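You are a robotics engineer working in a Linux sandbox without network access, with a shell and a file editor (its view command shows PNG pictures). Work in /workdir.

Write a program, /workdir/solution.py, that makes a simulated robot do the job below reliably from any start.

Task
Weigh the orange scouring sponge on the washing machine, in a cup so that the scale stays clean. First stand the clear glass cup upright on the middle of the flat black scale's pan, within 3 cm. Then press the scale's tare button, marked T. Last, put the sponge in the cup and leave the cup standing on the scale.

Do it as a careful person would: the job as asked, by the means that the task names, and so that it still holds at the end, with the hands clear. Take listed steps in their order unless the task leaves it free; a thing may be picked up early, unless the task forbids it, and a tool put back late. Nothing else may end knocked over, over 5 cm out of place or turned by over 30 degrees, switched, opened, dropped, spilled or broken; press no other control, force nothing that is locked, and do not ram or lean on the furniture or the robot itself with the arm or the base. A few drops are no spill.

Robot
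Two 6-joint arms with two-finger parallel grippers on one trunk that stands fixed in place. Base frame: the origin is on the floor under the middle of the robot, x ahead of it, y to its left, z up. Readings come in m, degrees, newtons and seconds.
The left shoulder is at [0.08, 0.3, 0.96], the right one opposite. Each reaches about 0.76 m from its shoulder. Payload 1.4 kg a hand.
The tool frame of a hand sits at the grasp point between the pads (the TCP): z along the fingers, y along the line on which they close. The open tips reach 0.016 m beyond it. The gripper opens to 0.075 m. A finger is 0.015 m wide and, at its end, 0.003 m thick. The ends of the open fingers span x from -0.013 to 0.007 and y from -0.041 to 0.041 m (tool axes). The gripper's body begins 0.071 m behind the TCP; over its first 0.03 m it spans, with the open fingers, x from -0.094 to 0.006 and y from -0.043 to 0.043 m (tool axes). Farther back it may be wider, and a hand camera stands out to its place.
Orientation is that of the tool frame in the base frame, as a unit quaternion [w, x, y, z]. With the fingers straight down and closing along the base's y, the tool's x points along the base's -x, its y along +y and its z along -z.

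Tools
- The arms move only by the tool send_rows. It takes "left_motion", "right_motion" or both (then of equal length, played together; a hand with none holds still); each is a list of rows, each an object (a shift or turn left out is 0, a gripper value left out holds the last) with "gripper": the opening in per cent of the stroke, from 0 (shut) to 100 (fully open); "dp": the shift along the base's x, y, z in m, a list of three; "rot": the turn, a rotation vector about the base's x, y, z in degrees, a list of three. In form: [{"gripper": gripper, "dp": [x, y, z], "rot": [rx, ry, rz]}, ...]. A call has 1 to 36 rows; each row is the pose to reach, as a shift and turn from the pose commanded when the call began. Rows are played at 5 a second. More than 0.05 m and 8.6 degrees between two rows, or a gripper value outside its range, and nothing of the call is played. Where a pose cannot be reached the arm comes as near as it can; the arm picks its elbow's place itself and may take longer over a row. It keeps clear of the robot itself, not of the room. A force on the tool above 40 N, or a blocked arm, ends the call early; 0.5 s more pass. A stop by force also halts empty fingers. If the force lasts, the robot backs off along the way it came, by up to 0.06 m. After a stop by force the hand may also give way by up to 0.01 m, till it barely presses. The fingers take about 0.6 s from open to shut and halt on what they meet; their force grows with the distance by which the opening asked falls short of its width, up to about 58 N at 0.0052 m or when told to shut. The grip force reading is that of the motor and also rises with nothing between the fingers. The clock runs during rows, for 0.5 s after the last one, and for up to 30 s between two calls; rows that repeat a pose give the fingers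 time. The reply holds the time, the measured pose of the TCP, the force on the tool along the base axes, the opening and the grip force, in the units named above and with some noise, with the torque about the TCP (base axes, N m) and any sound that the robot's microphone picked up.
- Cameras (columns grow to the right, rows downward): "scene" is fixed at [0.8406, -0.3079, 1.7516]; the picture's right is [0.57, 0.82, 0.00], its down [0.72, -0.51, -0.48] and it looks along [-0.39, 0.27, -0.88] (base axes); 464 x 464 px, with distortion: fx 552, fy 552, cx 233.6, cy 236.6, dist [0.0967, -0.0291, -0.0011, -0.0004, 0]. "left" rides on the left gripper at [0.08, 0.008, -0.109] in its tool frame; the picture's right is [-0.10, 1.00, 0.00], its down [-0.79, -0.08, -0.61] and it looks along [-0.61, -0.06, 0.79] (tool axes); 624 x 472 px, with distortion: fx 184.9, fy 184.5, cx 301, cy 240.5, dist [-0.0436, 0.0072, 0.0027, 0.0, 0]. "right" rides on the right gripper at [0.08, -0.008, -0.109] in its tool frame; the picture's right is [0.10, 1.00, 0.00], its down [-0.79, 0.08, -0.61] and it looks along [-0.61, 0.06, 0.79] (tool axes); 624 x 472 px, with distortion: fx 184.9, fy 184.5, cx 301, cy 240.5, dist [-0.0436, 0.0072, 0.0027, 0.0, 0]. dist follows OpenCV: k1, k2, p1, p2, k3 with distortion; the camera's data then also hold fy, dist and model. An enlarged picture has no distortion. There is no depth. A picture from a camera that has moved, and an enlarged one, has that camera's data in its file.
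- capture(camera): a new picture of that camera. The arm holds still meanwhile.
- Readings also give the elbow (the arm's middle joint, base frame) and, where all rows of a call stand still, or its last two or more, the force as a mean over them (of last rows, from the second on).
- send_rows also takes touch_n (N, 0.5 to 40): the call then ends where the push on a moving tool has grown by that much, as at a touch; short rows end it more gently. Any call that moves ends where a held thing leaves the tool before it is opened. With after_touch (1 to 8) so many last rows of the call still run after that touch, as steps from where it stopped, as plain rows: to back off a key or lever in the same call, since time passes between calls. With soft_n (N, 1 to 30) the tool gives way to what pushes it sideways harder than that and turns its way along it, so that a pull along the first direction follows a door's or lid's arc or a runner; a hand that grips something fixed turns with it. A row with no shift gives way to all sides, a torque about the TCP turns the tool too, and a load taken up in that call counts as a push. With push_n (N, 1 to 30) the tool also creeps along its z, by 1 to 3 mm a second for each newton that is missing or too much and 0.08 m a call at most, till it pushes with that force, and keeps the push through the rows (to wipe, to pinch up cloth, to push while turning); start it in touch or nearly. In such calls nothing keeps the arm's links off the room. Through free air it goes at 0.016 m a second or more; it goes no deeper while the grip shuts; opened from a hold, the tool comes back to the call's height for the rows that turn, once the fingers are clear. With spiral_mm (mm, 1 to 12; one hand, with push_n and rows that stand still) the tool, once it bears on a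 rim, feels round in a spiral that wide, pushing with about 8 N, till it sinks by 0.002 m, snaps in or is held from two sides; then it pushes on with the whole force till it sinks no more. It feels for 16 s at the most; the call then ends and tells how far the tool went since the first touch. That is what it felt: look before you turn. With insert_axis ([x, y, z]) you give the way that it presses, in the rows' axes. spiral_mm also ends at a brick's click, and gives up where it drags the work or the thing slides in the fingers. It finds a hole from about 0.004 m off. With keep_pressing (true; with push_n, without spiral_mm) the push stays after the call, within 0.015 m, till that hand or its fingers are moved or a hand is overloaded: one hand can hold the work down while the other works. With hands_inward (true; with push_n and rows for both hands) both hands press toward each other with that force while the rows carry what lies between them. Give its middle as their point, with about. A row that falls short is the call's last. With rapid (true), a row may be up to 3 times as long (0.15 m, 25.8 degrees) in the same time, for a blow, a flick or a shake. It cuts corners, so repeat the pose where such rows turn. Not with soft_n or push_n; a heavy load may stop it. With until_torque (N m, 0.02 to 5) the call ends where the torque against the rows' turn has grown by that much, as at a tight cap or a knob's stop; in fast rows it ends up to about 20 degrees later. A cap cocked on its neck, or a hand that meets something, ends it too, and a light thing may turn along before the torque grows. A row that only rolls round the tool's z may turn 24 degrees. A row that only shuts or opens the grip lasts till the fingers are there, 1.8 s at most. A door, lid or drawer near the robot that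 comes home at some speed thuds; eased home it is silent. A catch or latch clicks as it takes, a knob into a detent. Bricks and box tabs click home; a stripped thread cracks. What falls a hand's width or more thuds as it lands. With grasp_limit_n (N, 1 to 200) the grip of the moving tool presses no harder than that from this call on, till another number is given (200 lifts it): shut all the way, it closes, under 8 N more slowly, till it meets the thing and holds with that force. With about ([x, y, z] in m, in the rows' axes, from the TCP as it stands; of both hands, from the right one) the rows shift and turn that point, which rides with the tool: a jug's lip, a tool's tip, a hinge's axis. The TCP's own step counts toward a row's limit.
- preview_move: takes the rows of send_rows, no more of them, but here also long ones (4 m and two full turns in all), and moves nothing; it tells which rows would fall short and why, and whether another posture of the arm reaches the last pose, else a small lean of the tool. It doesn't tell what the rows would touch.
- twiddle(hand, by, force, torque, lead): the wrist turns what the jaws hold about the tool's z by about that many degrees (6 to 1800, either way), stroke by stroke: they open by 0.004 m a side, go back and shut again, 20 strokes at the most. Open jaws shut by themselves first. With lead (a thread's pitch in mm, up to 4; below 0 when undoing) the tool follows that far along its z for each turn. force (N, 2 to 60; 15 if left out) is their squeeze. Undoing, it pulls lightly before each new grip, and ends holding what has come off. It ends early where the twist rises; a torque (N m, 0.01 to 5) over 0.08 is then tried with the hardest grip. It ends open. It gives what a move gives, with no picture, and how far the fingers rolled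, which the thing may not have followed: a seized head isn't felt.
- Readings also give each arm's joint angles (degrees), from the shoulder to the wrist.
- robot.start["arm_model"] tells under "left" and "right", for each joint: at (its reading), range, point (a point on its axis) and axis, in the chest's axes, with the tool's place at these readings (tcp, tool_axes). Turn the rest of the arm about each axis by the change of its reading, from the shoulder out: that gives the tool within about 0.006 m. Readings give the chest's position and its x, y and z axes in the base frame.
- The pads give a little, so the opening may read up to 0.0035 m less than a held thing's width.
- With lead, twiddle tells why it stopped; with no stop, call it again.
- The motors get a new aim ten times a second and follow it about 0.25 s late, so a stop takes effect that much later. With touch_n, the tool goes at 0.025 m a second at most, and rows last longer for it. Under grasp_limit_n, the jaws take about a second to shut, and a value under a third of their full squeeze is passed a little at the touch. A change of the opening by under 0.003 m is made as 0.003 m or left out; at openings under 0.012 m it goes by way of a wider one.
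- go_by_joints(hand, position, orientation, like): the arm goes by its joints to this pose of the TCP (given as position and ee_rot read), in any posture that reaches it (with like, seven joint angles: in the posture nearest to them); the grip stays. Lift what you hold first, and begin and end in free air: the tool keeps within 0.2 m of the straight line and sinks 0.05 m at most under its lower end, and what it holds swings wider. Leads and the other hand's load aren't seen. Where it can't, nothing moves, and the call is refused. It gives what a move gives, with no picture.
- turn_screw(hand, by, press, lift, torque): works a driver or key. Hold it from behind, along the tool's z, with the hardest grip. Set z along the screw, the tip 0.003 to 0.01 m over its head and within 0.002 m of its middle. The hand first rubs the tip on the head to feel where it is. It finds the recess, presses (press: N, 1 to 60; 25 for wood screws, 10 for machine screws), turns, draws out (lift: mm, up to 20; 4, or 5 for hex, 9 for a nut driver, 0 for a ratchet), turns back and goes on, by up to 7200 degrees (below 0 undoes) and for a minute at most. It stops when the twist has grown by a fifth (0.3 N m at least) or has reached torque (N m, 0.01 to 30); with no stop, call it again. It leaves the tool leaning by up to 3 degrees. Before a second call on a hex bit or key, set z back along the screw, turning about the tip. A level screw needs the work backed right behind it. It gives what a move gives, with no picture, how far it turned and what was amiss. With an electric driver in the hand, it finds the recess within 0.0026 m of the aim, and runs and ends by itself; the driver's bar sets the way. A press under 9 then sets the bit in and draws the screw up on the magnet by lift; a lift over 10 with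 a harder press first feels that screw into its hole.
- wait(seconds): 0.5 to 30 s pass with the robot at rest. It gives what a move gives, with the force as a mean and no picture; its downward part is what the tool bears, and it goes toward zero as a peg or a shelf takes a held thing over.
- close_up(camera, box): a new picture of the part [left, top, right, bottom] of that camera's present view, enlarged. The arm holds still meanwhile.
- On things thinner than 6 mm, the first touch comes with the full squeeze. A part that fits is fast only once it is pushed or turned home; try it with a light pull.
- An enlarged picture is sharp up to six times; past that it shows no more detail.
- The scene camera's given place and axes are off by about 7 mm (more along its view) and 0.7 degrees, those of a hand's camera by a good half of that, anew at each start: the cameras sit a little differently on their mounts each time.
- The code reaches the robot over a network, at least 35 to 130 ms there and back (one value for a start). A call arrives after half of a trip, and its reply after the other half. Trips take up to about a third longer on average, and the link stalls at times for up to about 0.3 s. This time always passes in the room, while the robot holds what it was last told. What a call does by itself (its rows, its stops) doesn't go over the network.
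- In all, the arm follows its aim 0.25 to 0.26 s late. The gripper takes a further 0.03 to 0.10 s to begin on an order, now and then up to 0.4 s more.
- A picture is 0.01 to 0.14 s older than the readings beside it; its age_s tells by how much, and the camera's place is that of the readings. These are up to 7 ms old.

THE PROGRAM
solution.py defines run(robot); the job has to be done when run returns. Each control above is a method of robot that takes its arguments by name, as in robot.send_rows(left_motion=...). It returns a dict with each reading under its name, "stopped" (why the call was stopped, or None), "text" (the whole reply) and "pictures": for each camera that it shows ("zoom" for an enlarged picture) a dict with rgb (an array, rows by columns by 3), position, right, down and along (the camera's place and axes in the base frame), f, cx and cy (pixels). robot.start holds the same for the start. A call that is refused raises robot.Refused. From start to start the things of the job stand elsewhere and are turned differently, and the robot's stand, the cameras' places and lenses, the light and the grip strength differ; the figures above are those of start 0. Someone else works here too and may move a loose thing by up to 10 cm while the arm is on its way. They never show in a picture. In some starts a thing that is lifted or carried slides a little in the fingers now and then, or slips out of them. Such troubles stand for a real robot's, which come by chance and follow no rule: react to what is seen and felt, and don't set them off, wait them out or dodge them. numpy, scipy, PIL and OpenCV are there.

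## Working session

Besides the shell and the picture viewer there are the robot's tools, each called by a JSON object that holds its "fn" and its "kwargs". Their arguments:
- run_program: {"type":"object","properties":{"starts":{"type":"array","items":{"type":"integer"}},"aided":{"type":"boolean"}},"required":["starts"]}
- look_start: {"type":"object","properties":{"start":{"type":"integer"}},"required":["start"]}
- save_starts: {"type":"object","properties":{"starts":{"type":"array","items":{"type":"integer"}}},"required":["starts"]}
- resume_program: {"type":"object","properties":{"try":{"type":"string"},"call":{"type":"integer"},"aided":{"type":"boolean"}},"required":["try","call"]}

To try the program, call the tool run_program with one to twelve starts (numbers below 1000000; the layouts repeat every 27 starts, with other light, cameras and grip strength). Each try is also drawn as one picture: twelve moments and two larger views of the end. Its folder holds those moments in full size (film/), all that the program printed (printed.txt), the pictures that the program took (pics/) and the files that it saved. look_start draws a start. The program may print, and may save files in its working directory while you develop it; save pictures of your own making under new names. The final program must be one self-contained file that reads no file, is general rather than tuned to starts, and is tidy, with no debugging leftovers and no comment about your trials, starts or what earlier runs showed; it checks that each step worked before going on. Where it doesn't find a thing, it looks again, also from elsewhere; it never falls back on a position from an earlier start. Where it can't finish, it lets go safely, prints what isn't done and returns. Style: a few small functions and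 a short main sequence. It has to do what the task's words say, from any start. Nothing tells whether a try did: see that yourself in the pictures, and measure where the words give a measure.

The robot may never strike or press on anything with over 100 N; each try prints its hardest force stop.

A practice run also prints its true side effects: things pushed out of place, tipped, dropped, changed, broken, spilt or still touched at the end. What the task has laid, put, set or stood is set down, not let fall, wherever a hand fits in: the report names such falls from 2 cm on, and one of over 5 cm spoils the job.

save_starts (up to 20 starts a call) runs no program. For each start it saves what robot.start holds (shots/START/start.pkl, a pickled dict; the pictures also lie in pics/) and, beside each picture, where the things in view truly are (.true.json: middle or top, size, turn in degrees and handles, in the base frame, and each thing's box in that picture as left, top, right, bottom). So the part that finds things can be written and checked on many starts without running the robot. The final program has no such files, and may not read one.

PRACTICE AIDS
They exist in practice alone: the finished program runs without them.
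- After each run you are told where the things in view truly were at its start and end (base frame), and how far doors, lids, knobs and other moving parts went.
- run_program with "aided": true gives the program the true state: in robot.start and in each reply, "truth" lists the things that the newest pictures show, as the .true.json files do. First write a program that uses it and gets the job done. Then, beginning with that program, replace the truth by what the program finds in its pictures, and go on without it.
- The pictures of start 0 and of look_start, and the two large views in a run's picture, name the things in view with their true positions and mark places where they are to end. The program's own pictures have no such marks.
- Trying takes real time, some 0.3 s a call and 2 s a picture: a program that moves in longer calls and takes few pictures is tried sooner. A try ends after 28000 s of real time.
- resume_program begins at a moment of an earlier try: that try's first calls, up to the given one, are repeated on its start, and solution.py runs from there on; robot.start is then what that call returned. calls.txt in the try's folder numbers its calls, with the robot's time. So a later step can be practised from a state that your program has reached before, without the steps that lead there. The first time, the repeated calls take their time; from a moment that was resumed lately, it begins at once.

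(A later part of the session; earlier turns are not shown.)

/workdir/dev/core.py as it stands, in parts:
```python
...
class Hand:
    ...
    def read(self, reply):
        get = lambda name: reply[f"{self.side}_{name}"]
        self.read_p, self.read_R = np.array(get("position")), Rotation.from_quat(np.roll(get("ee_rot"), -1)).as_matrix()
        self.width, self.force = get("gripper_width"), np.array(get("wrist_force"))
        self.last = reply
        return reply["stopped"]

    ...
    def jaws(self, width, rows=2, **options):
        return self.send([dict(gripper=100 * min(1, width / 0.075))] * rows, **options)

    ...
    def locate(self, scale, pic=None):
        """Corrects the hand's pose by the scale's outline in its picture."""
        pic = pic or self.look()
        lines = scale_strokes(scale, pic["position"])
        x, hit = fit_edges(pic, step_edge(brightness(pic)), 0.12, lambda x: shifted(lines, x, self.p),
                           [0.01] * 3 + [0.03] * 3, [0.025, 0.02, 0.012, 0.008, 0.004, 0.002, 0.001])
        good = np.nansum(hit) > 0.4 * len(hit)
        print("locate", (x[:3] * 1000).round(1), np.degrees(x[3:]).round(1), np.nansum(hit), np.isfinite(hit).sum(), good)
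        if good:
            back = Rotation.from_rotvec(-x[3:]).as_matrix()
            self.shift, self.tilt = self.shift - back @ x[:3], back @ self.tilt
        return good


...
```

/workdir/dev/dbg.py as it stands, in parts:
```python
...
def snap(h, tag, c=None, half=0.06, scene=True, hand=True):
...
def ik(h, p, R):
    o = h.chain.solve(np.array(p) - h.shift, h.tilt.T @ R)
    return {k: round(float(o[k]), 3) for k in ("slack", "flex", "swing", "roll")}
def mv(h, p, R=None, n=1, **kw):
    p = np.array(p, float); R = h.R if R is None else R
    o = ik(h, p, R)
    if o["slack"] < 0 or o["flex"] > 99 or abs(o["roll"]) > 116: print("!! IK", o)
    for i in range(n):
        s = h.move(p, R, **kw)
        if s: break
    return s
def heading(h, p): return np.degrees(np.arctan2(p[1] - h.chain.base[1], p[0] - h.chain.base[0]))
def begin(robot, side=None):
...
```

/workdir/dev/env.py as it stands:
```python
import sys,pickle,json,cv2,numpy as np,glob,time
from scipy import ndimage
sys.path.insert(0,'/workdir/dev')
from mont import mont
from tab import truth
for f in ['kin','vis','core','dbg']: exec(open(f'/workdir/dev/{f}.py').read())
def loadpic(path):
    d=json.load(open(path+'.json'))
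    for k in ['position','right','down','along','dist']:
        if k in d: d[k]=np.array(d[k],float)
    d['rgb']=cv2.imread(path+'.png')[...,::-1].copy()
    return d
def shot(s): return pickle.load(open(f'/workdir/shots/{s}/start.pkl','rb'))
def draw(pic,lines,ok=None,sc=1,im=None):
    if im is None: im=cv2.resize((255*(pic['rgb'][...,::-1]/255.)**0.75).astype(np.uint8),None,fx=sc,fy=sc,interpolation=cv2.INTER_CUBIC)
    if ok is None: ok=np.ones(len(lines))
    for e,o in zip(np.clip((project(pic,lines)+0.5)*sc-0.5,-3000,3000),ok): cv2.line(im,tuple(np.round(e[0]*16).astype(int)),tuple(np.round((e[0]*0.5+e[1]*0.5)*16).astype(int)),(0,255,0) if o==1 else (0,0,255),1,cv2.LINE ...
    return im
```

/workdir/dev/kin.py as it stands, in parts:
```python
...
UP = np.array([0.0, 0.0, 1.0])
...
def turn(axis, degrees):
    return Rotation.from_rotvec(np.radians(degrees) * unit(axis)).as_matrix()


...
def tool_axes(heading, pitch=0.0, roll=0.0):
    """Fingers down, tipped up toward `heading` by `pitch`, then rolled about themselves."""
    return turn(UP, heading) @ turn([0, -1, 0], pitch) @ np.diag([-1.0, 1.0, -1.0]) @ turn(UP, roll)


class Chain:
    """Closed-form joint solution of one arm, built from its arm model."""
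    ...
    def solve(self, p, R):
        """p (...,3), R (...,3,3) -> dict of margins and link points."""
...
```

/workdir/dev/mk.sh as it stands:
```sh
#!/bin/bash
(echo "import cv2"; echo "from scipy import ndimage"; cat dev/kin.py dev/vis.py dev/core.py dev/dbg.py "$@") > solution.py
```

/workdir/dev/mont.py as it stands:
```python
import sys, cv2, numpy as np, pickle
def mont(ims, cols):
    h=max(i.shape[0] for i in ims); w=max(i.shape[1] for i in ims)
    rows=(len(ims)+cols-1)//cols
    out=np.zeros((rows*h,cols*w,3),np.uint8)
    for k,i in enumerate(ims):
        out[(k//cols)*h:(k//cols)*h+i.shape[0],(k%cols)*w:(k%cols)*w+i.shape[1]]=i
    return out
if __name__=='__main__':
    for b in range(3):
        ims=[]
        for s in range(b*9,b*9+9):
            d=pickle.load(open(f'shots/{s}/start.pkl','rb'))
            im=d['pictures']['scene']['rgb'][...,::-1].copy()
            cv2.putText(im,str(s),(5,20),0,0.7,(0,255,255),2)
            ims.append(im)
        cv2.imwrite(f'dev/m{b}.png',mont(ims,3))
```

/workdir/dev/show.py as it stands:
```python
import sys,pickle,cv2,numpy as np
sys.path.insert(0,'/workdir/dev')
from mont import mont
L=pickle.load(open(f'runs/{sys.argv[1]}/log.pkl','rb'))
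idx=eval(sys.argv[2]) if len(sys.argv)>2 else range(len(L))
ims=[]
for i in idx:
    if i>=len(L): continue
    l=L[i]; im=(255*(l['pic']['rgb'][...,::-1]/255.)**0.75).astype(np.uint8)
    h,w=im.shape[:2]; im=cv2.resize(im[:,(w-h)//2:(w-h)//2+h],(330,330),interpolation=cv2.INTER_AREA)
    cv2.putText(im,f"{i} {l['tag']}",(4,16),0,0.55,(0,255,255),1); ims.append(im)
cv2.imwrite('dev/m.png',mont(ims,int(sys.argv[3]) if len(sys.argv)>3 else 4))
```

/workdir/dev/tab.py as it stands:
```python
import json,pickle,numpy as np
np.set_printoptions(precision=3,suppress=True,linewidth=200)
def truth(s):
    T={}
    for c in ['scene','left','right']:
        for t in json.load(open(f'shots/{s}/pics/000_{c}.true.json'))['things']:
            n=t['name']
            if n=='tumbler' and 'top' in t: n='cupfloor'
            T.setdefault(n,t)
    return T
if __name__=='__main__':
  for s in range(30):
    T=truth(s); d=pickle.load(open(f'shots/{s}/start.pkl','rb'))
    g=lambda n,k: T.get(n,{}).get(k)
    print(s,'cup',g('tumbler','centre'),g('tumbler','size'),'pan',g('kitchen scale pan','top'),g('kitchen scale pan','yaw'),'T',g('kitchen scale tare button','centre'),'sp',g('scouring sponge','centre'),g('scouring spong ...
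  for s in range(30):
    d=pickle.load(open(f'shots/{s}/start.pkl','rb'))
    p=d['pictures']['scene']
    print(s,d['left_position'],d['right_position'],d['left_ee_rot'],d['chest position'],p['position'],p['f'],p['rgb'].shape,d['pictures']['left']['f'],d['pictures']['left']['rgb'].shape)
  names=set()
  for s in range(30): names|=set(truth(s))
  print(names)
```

{"fn": "run_program", "kwargs": {"starts": [18,5,13], "aided": true}}

```text
start 18: the program ran to its end; ended at 61 s after 66 calls; force stops 0; side effects: none; picture: runs/008_start18/film.png
truly, at the start (base frame, m): tumbler middle [0.793, -0.047, 0.896], turned -177.0 degrees; kitchen scale pan top [0.6, -0.147, 0.868], turned -135.0 degrees; kitchen scale tare button middle [0.487, -0.112, 0.869], slid to -0.0 (shut 0.0, open 0.002); scouring sponge middle [0.5, -0.255, 0.884]; tumbler top [0.793, -0.047, 0.862], turned -177.0 degrees; washing machine start button middle [0.288, -0.211, 0.776], slid to -0.0 (shut 0.0, open 0.004); hand soap bottle middle [0.461, -0.359, 0.922], turned -135.0 degrees; soap basket middle [0.5, -0.257, 0.88], turned -123.0 degrees; hand soap pump middle [0.448, -0.372, 1.025], slid to -0.0 (shut 0.0, open 0.013); washing powder box middle [0.527, -0.416, 0.956], turned -135.0 degrees; kitchen scale middle [0.587, -0.134, 0.859], turned -135.0 degrees; washing machine programme dial middle [0.463, -0.031, 0.768], turned to 0.0 degrees (shut 0.0, open 300.0); rag box middle [0.693, -0.46, 0.951], turned -135.0 degrees; detergent drawer middle [0.644, 0.068, 0.767], slid to -0.0 (shut 0.0, open 0.13)
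truly, at the end (base frame, m): tumbler middle [0.813, -0.036, 0.896], turned -173.0 degrees; kitchen scale pan top [0.6, -0.147, 0.868], turned -135.0 degrees; kitchen scale tare button middle [0.487, -0.112, 0.869], slid to -0.0 (shut 0.0, open 0.002); scouring sponge middle [0.5, -0.255, 0.884]; tumbler top [0.813, -0.036, 0.862], turned -173.0 degrees; kitchen scale middle [0.587, -0.134, 0.859], turned -135.0 degrees; soap basket middle [0.5, -0.257, 0.88], turned -123.0 degrees; washing machine programme dial middle [0.463, -0.031, 0.768], turned to 0.0 degrees (shut 0.0, open 300.0); hand soap bottle middle [0.461, -0.359, 0.922], turned -135.0 degrees; hand soap pump middle [0.448, -0.372, 1.025], slid to -0.0 (shut 0.0, open 0.013); washing machine start button middle [0.288, -0.211, 0.776], slid to -0.0 (shut 0.0, open 0.004); detergent drawer middle [0.644, 0.068, 0.767], slid to -0.0 (shut 0.0, open 0.13); washing powder box middle [0.527, -0.416, 0.956], turned -135.0 degrees; rag box middle [0.693, -0.46, 0.951], turned -135.0 degrees
truly, parts that move: kitchen scale tare button slides from 0 (shut) to 2 (open) mm: -0 at the start, -0 to 0.2 on the way, -0 at the end; washing machine start button slides from 0 (shut) to 4 (open) mm: -0 at the start, -0 to -0 on the way, -0 at the end; hand soap pump slides from 0 (shut) to 13 (open) mm: -0 at the start, -0 to -0 on the way, -0 at the end; washing machine programme dial turns from 0 (shut) to 300 (open) degrees: 0 at the start, 0 to 0 on the way, 0 at the end; detergent drawer slides from 0 (shut) to 130 (open) mm: -0 at the start, -0 to -0 on the way, -0 at the end; washing machine door turns from 0 (shut) to 92 (open) degrees: -0 at the start, -0 to -0 on the way, -0 at the end
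mount [ 5.1  6.5 -0.4] 0.96
locate [ 0.9 -2.9 -8.2] [-0.6  3.3  1.4] 127.0 162 True
locate [ 0.2 -0.   0.2] [-0.  0.  0.] 126.0 162 True
r 0.775 pitch 72 {'slack': -0.01, 'flex': 31.505, 'swing': 2.18, 'roll': 0.211}
locate [-6.7  1.   1.1] [-0.9 -0.7 -0.4] 71.0 72 True
look p 636,-105,999 w 75 g 0.0 F [-3. -2. -1.] cup 793,-47,896 0
locate [ 1.7  0.6 -3.6] [ 0.2 -0.4  0.4] 31.0 31 False
pre p 715,-74,923 w 75 g 0.1 F [2. 1. 0.] cup 793,-47,896 0
!! IK {'slack': -0.003, 'flex': 31.239, 'swing': 1.036, 'roll': 0.889}
!! IK {'slack': -0.003, 'flex': 31.239, 'swing': 1.036, 'roll': 0.889}
at p 762,-56,941 w 75 g 0.1 F [-3. -1.  0.] cup 794,-45,896 0
shut p 763,-56,941 w 0 g 0.1 F [-1. -1.  2.] cup 813,-36,896 0
!! IK {'slack': -0.012, 'flex': 35.995, 'swing': 0.965, 'roll': 0.862}
lift p 756,-59,913 w 0 g 0.1 F [ 1.  0. -4.] cup 813,-36,896 0
locate [-6.6  1.6 -2. ] [-1.   0.3 -1.5] 53.0 93 False
over p 570,-155,976 w 0 g 0.1 F [-4.  0.  1.] cup 813,-36,896 0
down p 572,-156,942 w 0 g 0.1 F [0. 1. 2.] cup 813,-36,896 0
open p 572,-156,941 w 75 g 0.1 F [-2. -1.  2.] cup 813,-36,896 0
clear p 530,-169,963 w 75 g 0.1 F [ 3.  2. -1.] cup 813,-36,896 0
!! IK {'slack': -0.001, 'flex': 111.324, 'swing': -0.01, 'roll': 0.976}
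locate [ 6.3 -2.7  6.9] [1.  0.5 0.1] 129.0 162 True
locate [ 2.5 -2.3 -4. ] [ 0.   0.5 -0.2] 104.0 162 True
T0 p 486,-113,898 w 0 g 12.5 F [-1.  1.  1.] cup 813,-36,896 0
{'slack': 0.045, 'flex': 74.567, 'swing': 1.561, 'roll': 1.945} b-tip [ 0.4854 -0.1129  0.8865]
  stopped: stopped in row 6 (right hand): the force on the tool changed by as much as was asked; the commanded pose now lies on the row's line, as far along as the tool got
T1 p 486,-113,889 w 0 g 12.3 F [0. 0. 1.] cup 813,-36,896 0
-0.0 z of: [120.0, -120.0]
chest position: [0.0002, -0.0001, 0.96]
chest axes: [[1.0, 0.0, 0.0], [0.0, 1.0, 0.0], [0.0, 0.0, 1.0]]
heard: click
stopped in row 6 (right hand): the force on the tool changed by as much as was asked; the commanded pose now lies on the row's line, as far along as the tool got
T2 p 484,-114,947 w 0 g 12.6 F [-2. -1. -0.] cup 813,-36,896 0
pan [ 0.5997 -0.1467  0.868 ]

start 5: the program ran to its end; ended at 66 s after 66 calls; force stops 0; side effects: none; picture: runs/008_start5/film.png
truly, at the start (base frame, m): tumbler middle [0.686, 0.04, 0.896], turned 69.0 degrees; kitchen scale pan top [0.6, -0.147, 0.868], turned -135.0 degrees; kitchen scale tare button middle [0.487, -0.112, 0.869], slid to -0.0 (shut 0.0, open 0.002); scouring sponge middle [0.5, -0.255, 0.884]; tumbler top [0.686, 0.04, 0.862], turned 69.0 degrees; washing machine start button middle [0.288, -0.211, 0.776], slid to -0.0 (shut 0.0, open 0.004); hand soap bottle middle [0.461, -0.359, 0.922], turned -135.0 degrees; soap basket middle [0.5, -0.257, 0.88], turned -123.0 degrees; hand soap pump middle [0.448, -0.372, 1.025], slid to -0.0 (shut 0.0, open 0.013); washing powder box middle [0.527, -0.416, 0.956], turned -135.0 degrees; kitchen scale middle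 [0.587, -0.134, 0.859], turned -135.0 degrees; washing machine programme dial middle [0.463, -0.031, 0.768], turned to 0.0 degrees (shut 0.0, open 300.0); rag box middle [0.693, -0.46, 0.951], turned -135.0 degrees; detergent drawer middle [0.644, 0.068, 0.767], slid to -0.0 (shut 0.0, open 0.13)
truly, at the end (base frame, m): tumbler middle [0.71, 0.054, 0.896], turned 78.0 degrees; kitchen scale pan top [0.6, -0.147, 0.868], turned -135.0 degrees; kitchen scale tare button middle [0.487, -0.112, 0.869], slid to -0.0 (shut 0.0, open 0.002); scouring sponge middle [0.5, -0.255, 0.884]; kitchen scale middle [0.587, -0.134, 0.859], turned -135.0 degrees; soap basket middle [0.5, -0.257, 0.88], turned -123.0 degrees; washing machine programme dial middle [0.463, -0.031, 0.768], turned to 0.0 degrees (shut 0.0, open 300.0); hand soap bottle middle [0.461, -0.359, 0.922], turned -135.0 degrees; hand soap pump middle [0.448, -0.372, 1.025], slid to -0.0 (shut 0.0, open 0.013); washing machine start button middle [0.288, -0.211, 0.776], slid to -0.0 (shut 0.0, open 0.004); detergent drawer middle [0.644, 0.068, 0.767], slid to -0.0 (shut 0.0, open 0.13); washing powder box middle [0.527, -0.416, 0.956], turned -135.0 degrees; rag box middle [0.693, -0.46, 0.951], turned -135.0 degrees
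truly, parts that move: kitchen scale tare button slides from 0 (shut) to 2 (open) mm: -0 at the start, -0 to -0 on the way, -0 at the end; washing machine start button slides from 0 (shut) to 4 (open) mm: -0 at the start, -0 to -0 on the way, -0 at the end; hand soap pump slides from 0 (shut) to 13 (open) mm: -0 at the start, -0 to -0 on the way, -0 at the end; washing machine programme dial turns from 0 (shut) to 300 (open) degrees: 0 at the start, 0 to 0 on the way, 0 at the end; detergent drawer slides from 0 (shut) to 130 (open) mm: -0 at the start, -0 to -0 on the way, -0 at the end; washing machine door turns from 0 (shut) to 92 (open) degrees: -0 at the start, -0 to -0 on the way, -0 at the end
mount [ 0.5 -1.3 -1.2] 0.99
locate [ 1.6 -0.4 -6.6] [2.3 2.6 0.6] 131.0 162 True
locate [ 0.1 -0.2  0.1] [0. 0. 0.] 131.0 162 True
r 0.712 pitch 72 {'slack': 0.057, 'flex': 2.036, 'swing': 2.49, 'roll': -2.594}
locate [-0.6 -2.  -0.5] [-0.7 -0.3  0.8] 52.0 52 False
look p 589,-14,999 w 75 g 0.1 F [-6. -3. -2.] cup 686,40,896 0
locate [ 0.6 -2.2 -0.1] [-1.6 -1.2  1.5] 42.0 42 False
pre p 614,1,931 w 75 g 0.0 F [-4. -3.  1.] cup 686,40,896 0
at p 660,26,933 w 75 g 0.0 F [-3. -1.  1.] cup 687,41,896 0
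shut p 660,26,932 w 0 g 44.8 F [-3. -1.  1.] cup 710,54,896 0
lift p 659,26,947 w 0 g 44.4 F [-0. -1. -3.] cup 710,54,896 0
locate [ 2.6 -0.5 -0.3] [-1.8 -1.1  1.3] 87.0 120 True
over p 571,-157,973 w 0 g 44.7 F [-0. -1.  1.] cup 710,54,896 0
down p 573,-155,947 w 0 g 44.4 F [0. 0. 2.] cup 710,54,896 0
open p 572,-155,946 w 74 g 0.1 F [1. 1. 2.] cup 710,54,896 0
clear p 529,-166,966 w 74 g 0.0 F [ 4.  2. -1.] cup 710,54,896 0
!! IK {'slack': -0.002, 'flex': 109.36, 'swing': 1.739, 'roll': 2.364}
locate [-3.3  0.3  1.7] [ 1.7  1.4 -2. ] 131.0 162 True
locate [-0.3 -2.3  2.4] [ 0.3 -0.1 -0.3] 96.0 162 True
T0 p 484,-113,899 w 0 g 23.1 F [ 3.  2. -1.] cup 710,54,896 0
{'slack': 0.054, 'flex': 70.813, 'swing': 3.684, 'roll': 0.462} b-tip [ 0.4854 -0.1129  0.8865]
  stopped: stopped in row 4 (right hand): the force on the tool changed by as much as was asked; the commanded pose now lies on the row's line, as far along as the tool got
T1 p 486,-114,894 w 0 g 23.2 F [ 4.  2. -1.] cup 710,54,896 0
-0.0 bout the tool's z of: [120.0, -120.0]
chest position: [-0.0, 0.0001, 0.96]
chest axes: [[1.0, 0.0, 0.0], [0.0, 1.0, 0.0], [0.0, 0.0, 1.0]]
stopped in row 4 (right hand): the force on the tool changed by as much as was asked; the commanded pose now lies on the row's line, as far along as the tool got
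T2 p 485,-114,948 w 0 g 23.0 F [-10.  -3.  -4.] cup 710,54,896 0
pan [ 0.5997 -0.1467  0.868 ]

start 13: the program ran to its end; ended at 52 s after 66 calls; force stops 0; side effects: none; picture: runs/008_start13/film.png
truly, at the start (base frame, m): tumbler middle [0.499, 0.45, 0.896], turned -105.0 degrees; kitchen scale pan top [0.528, 0.27, 0.868], turned -90.0 degrees; kitchen scale tare button middle [0.424, 0.215, 0.869], slid to -0.0 (shut 0.0, open 0.002); scouring sponge middle [0.534, 0.123, 0.884]; kitchen scale middle [0.51, 0.27, 0.859], turned -90.0 degrees; washing machine programme dial middle [0.349, 0.255, 0.768], turned to 0.0 degrees (shut 0.0, open 300.0); detergent drawer middle [0.407, 0.453, 0.767], slid to -0.0 (shut 0.0, open 0.13); soap basket middle [0.535, 0.122, 0.88], turned -78.0 degrees; washing machine start button middle [0.353, 0.005, 0.776], slid to -0.0 (shut 0.0, open 0.004); hand soap bottle middle [0.58, 0.022, 0.922], turned -90.0 degrees; hand soap pump middle [0.58, 0.004, 1.025], slid to -0.0 (shut 0.0, open 0.013); washing powder box middle [0.667, 0.028, 0.956], turned -90.0 degrees; washing machine door middle [0.346, 0.254, 0.455], turned to -0.0 degrees (shut 0.0, open 92.0)
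truly, at the end (base frame, m): tumbler middle [0.522, 0.263, 0.914], turned -145.0 degrees; kitchen scale pan top [0.528, 0.27, 0.868], turned -90.0 degrees; kitchen scale tare button middle [0.424, 0.215, 0.869], slid to -0.0 (shut 0.0, open 0.002); scouring sponge middle [0.534, 0.123, 0.884]; tumbler top [0.522, 0.263, 0.88], turned -145.0 degrees; kitchen scale middle [0.51, 0.27, 0.859], turned -90.0 degrees; soap basket middle [0.535, 0.122, 0.88], turned -78.0 degrees; washing machine programme dial middle [0.349, 0.255, 0.768], turned to 0.0 degrees (shut 0.0, open 300.0); hand soap bottle middle [0.58, 0.022, 0.922], turned -90.0 degrees; washing machine start button middle [0.353, 0.005, 0.776], slid to -0.0 (shut 0.0, open 0.004); hand soap pump middle [0.58, 0.004, 1.025], slid to -0.0 (shut 0.0, open 0.013); detergent drawer middle [0.407, 0.453, 0.767], slid to -0.0 (shut 0.0, open 0.13); washing powder box middle [0.667, 0.028, 0.956], turned -90.0 degrees; rag box middle [0.815, 0.115, 0.951], turned -90.0 degrees
truly, parts that move: kitchen scale tare button slides from 0 (shut) to 2 (open) mm: -0 at the start, -0 to 0.3 on the way, -0 at the end; washing machine programme dial turns from 0 (shut) to 300 (open) degrees: 0 at the start, 0 to 0 on the way, 0 at the end; detergent drawer slides from 0 (shut) to 130 (open) mm: -0 at the start, -0 to -0 on the way, -0 at the end; washing machine start button slides from 0 (shut) to 4 (open) mm: -0 at the start, -0 to -0 on the way, -0 at the end; hand soap pump slides from 0 (shut) to 13 (open) mm: -0 at the start, -0 to -0 on the way, -0 at the end; washing machine door turns from 0 (shut) to 92 (open) degrees: -0 at the start, -0 to -0 on the way, -0 at the end
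mount [-1.   0.7 -0.3] 0.91
locate [ 1.9 -1.9 -8.7] [ 1.3  4.4 -1.6] 159.0 162 True
locate [ 0.  -0.1  0.1] [0. 0. 0.] 158.0 162 True
r 0.464 pitch 25 {'slack': 0.064, 'flex': 67.317, 'swing': 4.09, 'roll': 3.331}
locate [ 2.9 13.6  2.3] [-3.9  1.7 -1.2] 103.0 141 True
look p 450,415,998 w 75 g 0.0 F [-5. -2. -2.] cup 499,450,896 0
locate [ 2.5 -2.4  4. ] [ 0.2  1.2 -0.9] 57.0 91 False
pre p 494,407,980 w 33 g 0.0 F [ 0.  1. -1.] cup 499,450,896 0
at p 508,412,936 w 33 g 0.1 F [2. 0. 2.] cup 499,450,896 0
shut p 509,413,935 w 5 g 25.9 F [-7. -2.  0.] cup 506,465,897 1
lift p 504,409,959 w 5 g 26.1 F [-4. -1. -3.] cup 502,458,919 4
locate [ -4.8 -11.2  -1.2] [ 3.7 -2.3  0.9] 85.0 99 True
over p 521,231,960 w 5 g 26.2 F [ 6. -0. -2.] cup 528,265,921 2
  stopped: stopped in row 2 (left hand): the force on the tool changed by as much as was asked; the commanded pose now lies on the row's line, as far along as the tool got
down p 517,231,957 w 5 g 26.1 F [ 2. -1. -1.] cup 523,265,918 2
open p 518,231,957 w 34 g 0.0 F [ 1.  1. -1.] cup 522,263,914 0
clear p 522,232,996 w 34 g 0.1 F [-0. -0. -3.] cup 522,263,914 0
locate [2.8 2.1 0.8] [0.2 0.5 0.2] 150.0 162 True
locate [-1.4  0.8  1.3] [-0.1 -0.3 -0.1] 130.0 162 True
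T0 p 421,215,894 w 0 g 25.3 F [2. 0. 1.] cup 522,263,914 0
{'slack': 0.128, 'flex': 62.48, 'swing': -0.157, 'roll': -2.073} b-tip [0.422  0.2155 0.8865]
  stopped: stopped in row 8 (left hand): the force on the tool changed by as much as was asked; the commanded pose now lies on the row's line, as far along as the tool got
T1 p 423,215,887 w 0 g 25.5 F [ 0. -0.  2.] cup 522,263,914 0
0.0003  of: [120.0, -120.0]
chest position: [0.0001, -0.0002, 0.9599]
chest axes: [[1.0, 0.0, 0.0], [0.0, 1.0, 0.0], [0.0, 0.0, 1.0]]
heard: click
stopped in row 8 (left hand): the force on the tool changed by as much as was asked; the commanded pose now lies on the row's line, as far along as the tool got
T2 p 421,214,938 w 0 g 25.1 F [ 1. -1. -2.] cup 522,263,914 0
pan [0.528 0.27  0.868]
```

```bash
cd /workdir && python3 dev/show.py 008_start5 "range(10)" 5 && cp dev/m.png dev/m1.png && python3 dev/show.py 008_start13 "range(10)" 5 && python3 -c "
import cv2,numpy as np
cv2.imwrite('dev/m.png',np.vstack([cv2.imread('dev/m1.png'),cv2.imread('dev/m.png')]))"
```

```text
(no output)
```

View /workdir/dev/m.png

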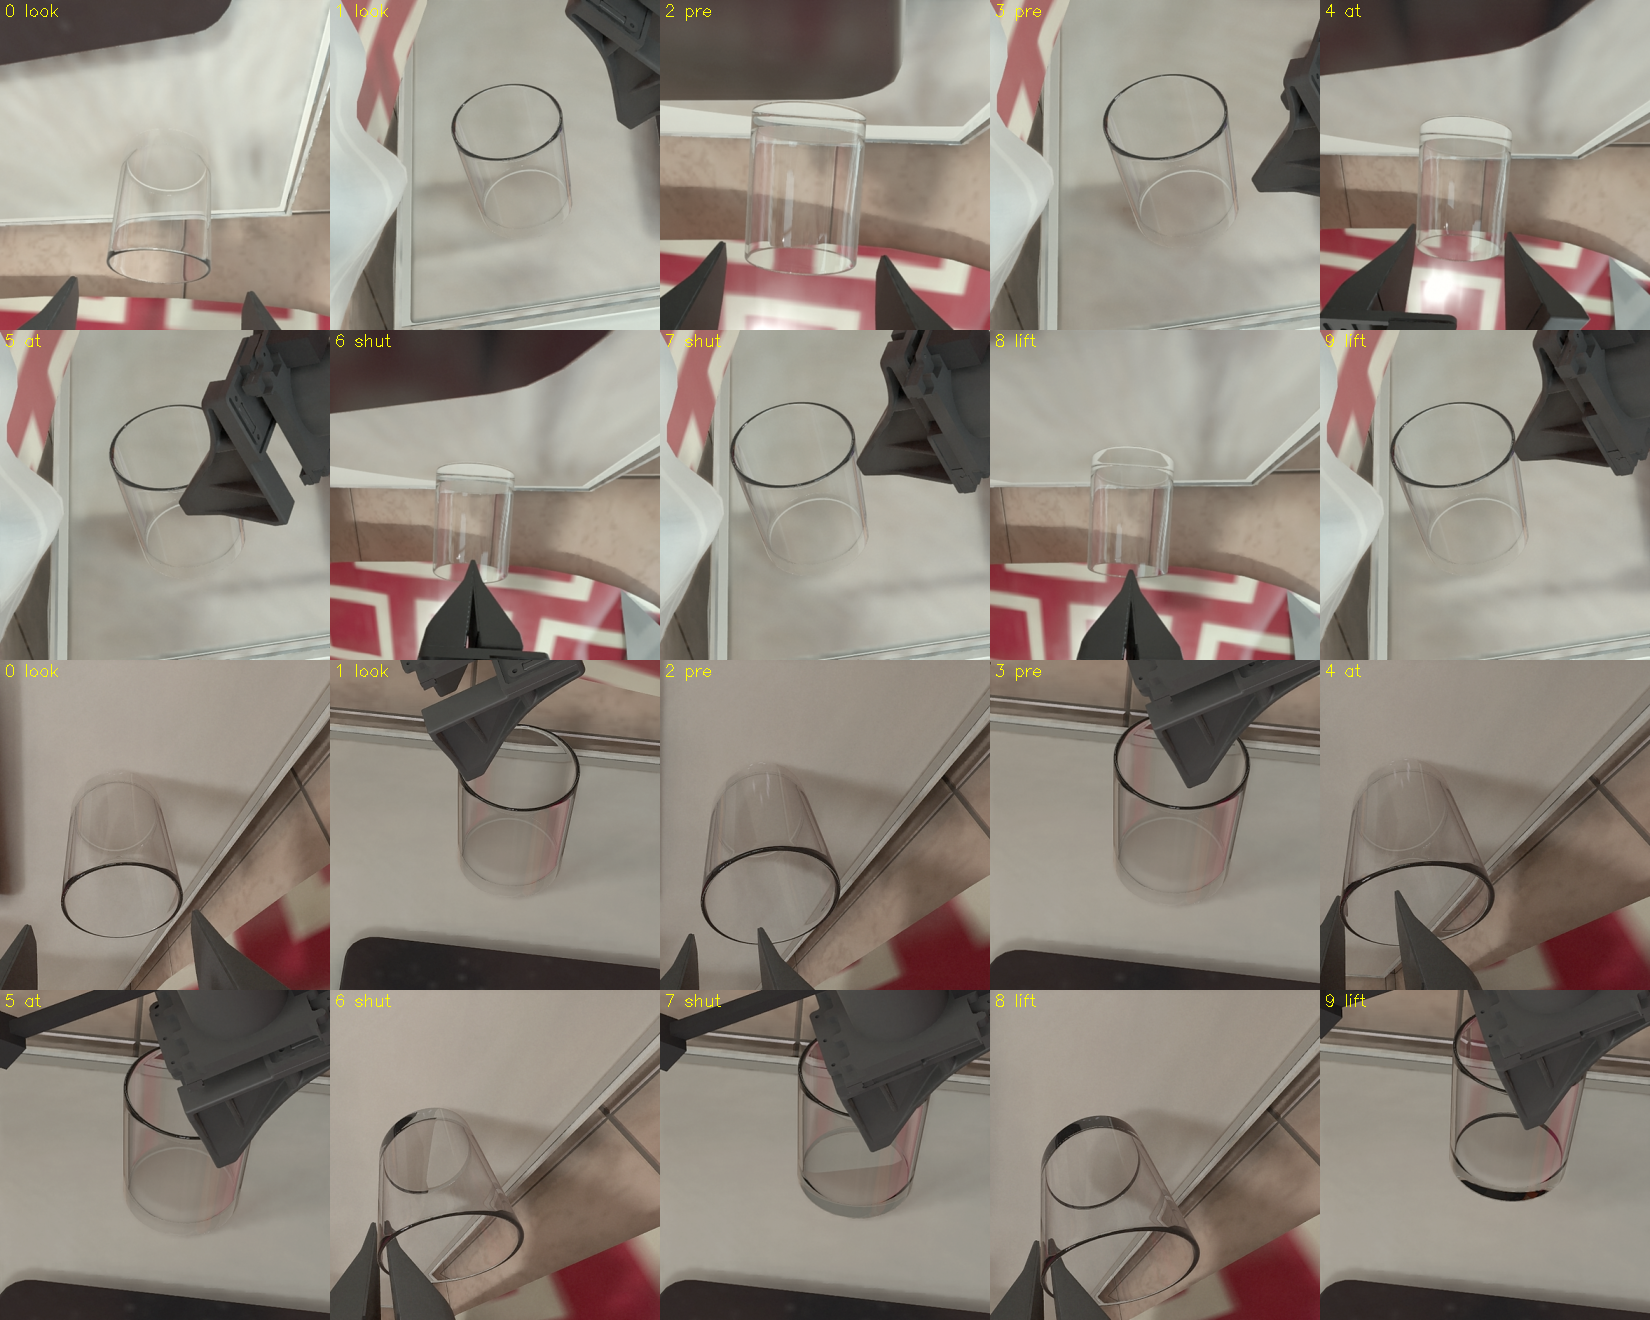

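```bash
cd /workdir
sed -n 8,30p runs/008_start5/calls.txt; python3 - <<'E'
import pickle
d=pickle.load(open('shots/0/start.pkl','rb'))
m=d['arm_model']['right']
for k in m: print(k,m[k])
E
```

```text
8 8.0 s close_up
9 8.2 s close_up
10 9.3 s wait
11 11.4 s send_rows
12 12.7 s send_rows
13 12.8 s capture
14 14.1 s send_rows
15 14.3 s close_up
16 14.4 s close_up
17 15.6 s wait
18 18.0 s send_rows
19 19.3 s send_rows
20 19.4 s close_up
21 19.6 s close_up
22 20.7 s wait
23 26.0 s send_rows
24 26.1 s close_up
25 26.3 s close_up
26 27.5 s wait
27 29.3 s send_rows
28 29.4 s close_up
29 29.6 s close_up
30 30.8 s wait
at [-0.26, 7.93, 0.0, 118.4, 53.54, 89.57, -0.31]
range [[-148.0, 173.0], [-88.0, 118.0], [0.0, 0.0], [2.0, 175.0], [-88.0, 88.0], [2.0, 178.0], [-118.0, 118.0]]
point [[0.06, -0.3, -0.0409], [0.08, -0.3001, 0.0], [0.08, -0.3001, 0.0], [0.1164, -0.3002, 0.2615], [0.3493, -0.3013, 0.1646], [0.389, -0.3015, 0.0907], [0.3496, -0.301, 0.0553]]
axis [[0.0, 0.0, 1.0], [0.0045, 1.0, 0.0], [0.0, 0.0, 0.0], [0.0045, 1.0, 0.0], [0.0045, 1.0, 0.0], [-1.0, 0.0045, -0.0021], [0.0021, 0.0074, -1.0]]
slides [False, False, False, False, False, False, False]
tcp [0.3058, -0.3001, -0.0758]
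tool_axes [[-1.0, -0.0009, -0.0021], [-0.0009, 1.0, 0.0074], [0.0021, 0.0074, -1.0]]
```

```bash
cd /workdir && cat > solution.py <<'E'
def run(robot):
    print([k for k in robot.start if not k.startswith(("left","right"))])
    def rep(tag, r):
        c = [t for t in r["truth"] if t["name"] == "tumbler" and "centre" in t][0]
        print(tag, r["right_position"], r["right_gripper_width"], r["right_grasp_force"], c["centre"], c["tilt"], r["stopped"])
    rep("s", robot.start)
    r = robot.send_rows(right_motion=[dict(dp=[0.003, 0.0017, -0.006])] * 3); rep("adv", r)
    for i in range(2):
        r = robot.send_rows(right_motion=[dict(gripper=0)] * 3, grasp_limit_n=2); rep("2N", r)
    r = robot.wait(seconds=2); rep("wait", r)
    r = robot.send_rows(right_motion=[dict(dp=[-0.0044 * i, -0.0025 * i, 0.0003 * i]) for i in range(1, 7)]); rep("drag", r)
    r = robot.send_rows(right_motion=[dict(dp=[-0.0044 * i, -0.0025 * i, 0.0003 * i]) for i in range(1, 7)]); rep("drag", r)
E
```

```text
(no output)
```

{"fn": "resume_program", "kwargs": {"try": "008_start5", "call": 22, "aided": true}}

```text
start 5: the program ran to its end; ended at 31 s after 6 calls; force stops 0; side effects: none; picture: runs/009_start5/film.png
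truly, at the start (base frame, m): tumbler middle [0.686, 0.04, 0.896], turned 69.0 degrees; kitchen scale pan top [0.6, -0.147, 0.868], turned -135.0 degrees; kitchen scale tare button middle [0.487, -0.112, 0.869], slid to -0.0 (shut 0.0, open 0.002); scouring sponge middle [0.5, -0.255, 0.884]; tumbler top [0.686, 0.04, 0.862], turned 69.0 degrees; washing machine start button middle [0.288, -0.211, 0.776], slid to -0.0 (shut 0.0, open 0.004); hand soap bottle middle [0.461, -0.359, 0.922], turned -135.0 degrees; soap basket middle [0.5, -0.257, 0.88], turned -123.0 degrees; hand soap pump middle [0.448, -0.372, 1.025], slid to -0.0 (shut 0.0, open 0.013); washing powder box middle [0.527, -0.416, 0.956], turned -135.0 degrees; kitchen scale middle [0.587, -0.134, 0.859], turned -135.0 degrees; washing machine programme dial middle [0.463, -0.031, 0.768], turned to 0.0 degrees (shut 0.0, open 300.0); rag box middle [0.693, -0.46, 0.951], turned -135.0 degrees; detergent drawer middle [0.644, 0.068, 0.767], slid to -0.0 (shut 0.0, open 0.13)
truly, at the end (base frame, m): tumbler middle [0.66, 0.028, 0.896], turned 70.0 degrees; kitchen scale pan top [0.6, -0.147, 0.868], turned -135.0 degrees; kitchen scale tare button middle [0.487, -0.112, 0.869], slid to -0.0 (shut 0.0, open 0.002); scouring sponge middle [0.5, -0.255, 0.884]; tumbler top [0.66, 0.028, 0.862], turned 70.0 degrees; kitchen scale middle [0.587, -0.134, 0.859], turned -135.0 degrees; detergent drawer middle [0.644, 0.068, 0.767], slid to -0.0 (shut 0.0, open 0.13); washing machine programme dial middle [0.463, -0.031, 0.768], turned to 0.0 degrees (shut 0.0, open 300.0); soap basket middle [0.5, -0.257, 0.88], turned -123.0 degrees; hand soap bottle middle [0.461, -0.359, 0.922], turned -135.0 degrees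; washing machine start button middle [0.288, -0.211, 0.776], slid to -0.0 (shut 0.0, open 0.004); hand soap pump middle [0.448, -0.372, 1.025], slid to -0.0 (shut 0.0, open 0.013); washing powder box middle [0.527, -0.416, 0.956], turned -135.0 degrees
truly, parts that move: kitchen scale tare button slides from 0 (shut) to 2 (open) mm: -0 at the start, -0 to -0 on the way, -0 at the end; washing machine start button slides from 0 (shut) to 4 (open) mm: -0 at the start, -0 to -0 on the way, -0 at the end; hand soap pump slides from 0 (shut) to 13 (open) mm: -0 at the start, -0 to -0 on the way, -0 at the end; washing machine programme dial turns from 0 (shut) to 300 (open) degrees: 0 at the start, 0 to 0 on the way, 0 at the end; detergent drawer slides from 0 (shut) to 130 (open) mm: -0 at the start, -0 to -0 on the way, -0 at the end
['stopped', 'text', 'clock', 'chest position', 'chest axes', 'truth', 'pictures', 'arm_model']
s [0.6625, 0.025, 0.9273] 0.075 0.2 [0.687, 0.041, 0.896] 0 None
adv [0.6635, 0.0254, 0.9198] 0.075 0.1 [0.687, 0.041, 0.896] 0 None
2N [0.6636, 0.0253, 0.9199] 0.0728 4.2 [0.687, 0.042, 0.896] 0 None
2N [0.6636, 0.0253, 0.9198] 0.0728 3.9 [0.687, 0.042, 0.896] 0 None
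wait [0.6636, 0.0254, 0.9198] 0.0728 4.0 [0.687, 0.042, 0.896] 0 None
drag [0.6439, 0.0155, 0.9232] 0.0724 2.9 [0.667, 0.032, 0.898] 3 None
drag [0.6261, 0.0066, 0.9208] 0.062 0.0 [0.66, 0.029, 0.896] 0 stopped in row 5 (right hand): the held thing left the tool; the commanded pose is now the measured one
```

```bash
cd /workdir && python3 - <<'E'
exec(open('dev/env.py').read())
d=shot(0); ch=Chain(d['arm_model']['right'],np.array(d['chest position']))
print(ch.base,ch.ahead,ch.upper,ch.fore,ch.link,ch.wrist)
rs=np.arange(0.3,0.8,0.001)
for p in (50,55,60,65,68,70,72,74,76,78,80):
    R=tool_axes(0,p); row=[]
    for z in (0.92,0.93,0.94,0.96,0.98,1.0):
        P=np.c_[rs+ch.base[0],0*rs+ch.base[1],0*rs+z]
        o=ch.solve(P,np.broadcast_to(R,(len(rs),3,3)))
        row.append(rs[o['slack']>0.0].max())
    print(p,np.round(row,3),'cam dz',round((R@[0.088,0,-0.12])[2]-0.015,4),'lower',(R@[0.007,0,0.015]).round(4),'upper',(R@[-0.005,0,0.013]).round(4))
for s in range(27):
    T=truth(s); c=T.get('tumbler',{}).get('centre'); 
    if c is None: print(s,'nocup'); continue
    sc=T['kitchen scale']; R=turn(UP,sc['yaw']+90)
    f=lambda p:np.round([np.hypot(p[0]-.06,p[1]-y) for y in (.3,-.3)],3)
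    print(s,sc['yaw'],sc['centre'][:2],'cup r',f(c),'rel',(R.T@(np.array(c)-sc['centre']))[:2].round(3),'sp r',f(T['scouring sponge']['centre']) if 'scouring sponge' in T else None)
E
```

```text
[ 0.0601 -0.2999  0.96  ] 0.020000249998437525 0.2640212491448369 0.2522562784154242 0.07398324354830066 [-0.0441 -0.     -0.1663]
50 [0.67  0.667 0.663 0.656 0.648 0.638] cam dz -0.0053 lower [ 0.007  0.    -0.015] upper [ 0.0132  0.     -0.0045]
55 [0.69  0.687 0.684 0.677 0.67  0.661] cam dz -0.0183 lower [ 0.0083  0.     -0.0143] upper [ 0.0135  0.     -0.0034]
60 [0.708 0.706 0.703 0.697 0.69  0.682] cam dz -0.0312 lower [ 0.0095  0.     -0.0136] upper [ 0.0138  0.     -0.0022]
65 [0.725 0.723 0.72  0.715 0.709 0.702] cam dz -0.044 lower [ 0.0106  0.     -0.0127] upper [ 0.0139  0.     -0.001 ]
68 [0.734 0.732 0.73  0.725 0.72  0.713] cam dz -0.0516 lower [ 0.0113  0.     -0.0121] upper [ 0.0139  0.     -0.0002]
70 [0.74  0.738 0.736 0.732 0.726 0.72 ] cam dz -0.0567 lower [ 0.0117  0.     -0.0117] upper [0.0139 0.     0.0003]
72 [0.745 0.743 0.742 0.737 0.732 0.727] cam dz -0.0616 lower [ 0.0121  0.     -0.0113] upper [0.0139 0.     0.0007]
74 [0.75  0.749 0.747 0.743 0.738 0.733] cam dz -0.0665 lower [ 0.0125  0.     -0.0109] upper [0.0139 0.     0.0012]
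76 [0.755 0.753 0.752 0.748 0.744 0.739] cam dz -0.0714 lower [ 0.0129  0.     -0.0104] upper [0.0138 0.     0.0017]
78 [0.759 0.758 0.756 0.753 0.749 0.744] cam dz -0.0761 lower [ 0.0132  0.     -0.01  ] upper [0.0138 0.     0.0022]
80 [0.763 0.762 0.761 0.758 0.754 0.749] cam dz -0.0808 lower [ 0.0136  0.     -0.0095] upper [0.0137 0.     0.0027]
0 -135.0 [0.587, -0.134] cup r [0.789 0.751] rel [0.068 0.188] sp r [0.708 0.442]
1 -90.0 [0.66, 0.17] cup r [0.664 0.928] rel [0.062 0.181] sp r [0.683 0.703]
2 -90.0 [0.51, 0.32] cup r [0.519 0.941] rel [0.023 0.194] sp r [0.491 0.67 ]
3 -90.0 [0.51, 0.32] cup r [0.569 0.965] rel [0.08  0.187] sp r [0.491 0.67 ]
4 -90.0 [0.51, 0.32] cup r [0.473 0.941] rel [-0.05   0.232] sp r [0.491 0.67 ]
5 -135.0 [0.587, -0.134] cup r [0.678 0.712] rel [-0.053  0.193] sp r [0.708 0.442]
6 -90.0 [0.51, 0.27] cup r [0.428 0.879] rel [-0.068  0.222] sp r [0.506 0.635]
7 -90.0 [0.51, 0.32] cup r [0.507 0.932] rel [0.012 0.189] sp r [0.491 0.67 ]
8 -90.0 [0.51, 0.32] cup r [0.506 0.913] rel [0.022 0.161] sp r [0.491 0.67 ]
9 -135.0 [0.587, -0.134] cup r [0.705 0.71 ] rel [-0.018  0.18 ] sp r [0.708 0.442]
10 -90.0 [0.51, 0.12] cup r [0.525 0.776] rel [0.074 0.153] sp r [0.576 0.547]
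11 -90.0 [0.51, 0.32] cup r [0.511 0.951] rel [0.003 0.216] sp r [0.491 0.67 ]
12 -90.0 [0.51, 0.32] cup r [0.566 0.94 ] rel [0.09  0.149] sp r [0.491 0.67 ]
13 -90.0 [0.51, 0.27] cup r [0.464 0.869] rel [-0.011  0.18 ] sp r [0.506 0.635]
14 -90.0 [0.66, 0.17] cup r [0.57  0.891] rel [-0.037  0.221] sp r [0.683 0.703]
15 -90.0 [0.56, 0.32] cup r [0.516 0.959] rel [-0.045  0.224] sp r [0.539 0.706]
16 -90.0 [0.51, 0.32] cup r [0.559 0.94 ] rel [0.081 0.156] sp r [0.491 0.67 ]
17 -135.0 [0.587, -0.134] cup r [0.753 0.769] rel [0.013 0.231] sp r [0.708 0.442]
18 -135.0 [0.587, -0.134] cup r [0.811 0.775] rel [0.084 0.207] sp r [0.708 0.442]
19 -90.0 [0.61, 0.22] cup r [0.633 0.941] rel [0.074 0.184] sp r [0.617 0.685]
20 -135.0 [0.587, -0.134] cup r [0.687 0.703] rel [-0.037  0.178] sp r [0.708 0.442]
21 -135.0 [0.622, -0.099] cup r [0.698 0.77 ] rel [-0.059  0.205] sp r [0.704 0.482]
22 -135.0 [0.587, -0.134] cup r [0.692 0.708] rel [-0.034  0.182] sp r [0.708 0.442]
23 -90.0 [0.51, 0.27] cup r [0.48  0.899] rel [-0.005  0.211] sp r [0.506 0.635]
24 -135.0 [0.587, -0.134] cup r [0.705 0.689] rel [-0.009  0.153] sp r [0.708 0.442]
25 -135.0 [0.587, -0.134] cup r [0.706 0.723] rel [-0.024  0.195] sp r [0.708 0.442]
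26 -135.0 [0.587, -0.134] cup r [0.796 0.766] rel [0.07  0.203] sp r [0.708 0.442]
```

```bash
cd /workdir && python3 - <<'E'
s=open('dev/core.py').read()
s=s.replace("good = np.nansum(hit) > 0.4 * len(hit)","good = np.nansum(hit) > max(30, 0.5 * np.isfinite(hit).sum())")
open('dev/core.py','w').write(s)
E
cat > dev/e6.py <<'E'
SHOW = "c"
def run(robot):
    h, scale, T = begin(robot)
    cup = np.array(T["tumbler"]["centre"])
    force = {793: 3, 768: 6}.get(int(round(cup[0] * 1000)), 2)
    for k in range(4):
        hd = heading(h, cup); A = turn(UP, hd)
        r = np.linalg.norm((cup - h.chain.base)[:2])
        if r < 0.70: break
        for pitch in range(60, 80):
            R = tool_axes(hd, pitch)
            g = np.r_[cup[:2], max(0.925, 0.871 + 0.015 - (R @ [0.088, 0, -0.12])[2])] - 0.024 * A[:, 0]
            if ik(h, g, R)["slack"] > 0.001: break
        print("r", round(r, 3), "pitch", pitch, "g", g, "force", force)
        pre = g - 0.03 * A[:, 0]
        if k == 0:
            mv(h, pre - 0.06 * A[:, 0] + [0, 0, 0.06], tool_axes(hd, 55)); h.locate(scale)
            mv(h, pre + [0, 0, 0.03], R, width=0.075); h.locate(scale)
        mv(h, pre, R, width=0.075); h.locate(scale); mv(h, pre, R); snap(h, "pre", cup, 0.08)
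        mv(h, g, R, step=0.006); mv(h, g, R); snap(h, "at", cup, 0.08)
        h.jaws(0, 3, grasp_limit_n=force); snap(h, "shut", cup, 0.08)
        mv(h, np.r_[h.p[:2], 0.925] - 0.06 * A[:, 0], tool_axes(hd, min(62, pitch)), step=0.004); snap(h, "drag", cup, 0.08)
        h.jaws(0.075, 3); T = snap(h, "open", cup, 0.08)
        cup = np.array(T["tumbler"]["centre"])
    mv(h, h.p - 0.03 * A[:, 0] + [0, 0, 0.03]); print("end r", r)
E
bash dev/mk.sh dev/e6.py
```

```text
(no output)
```

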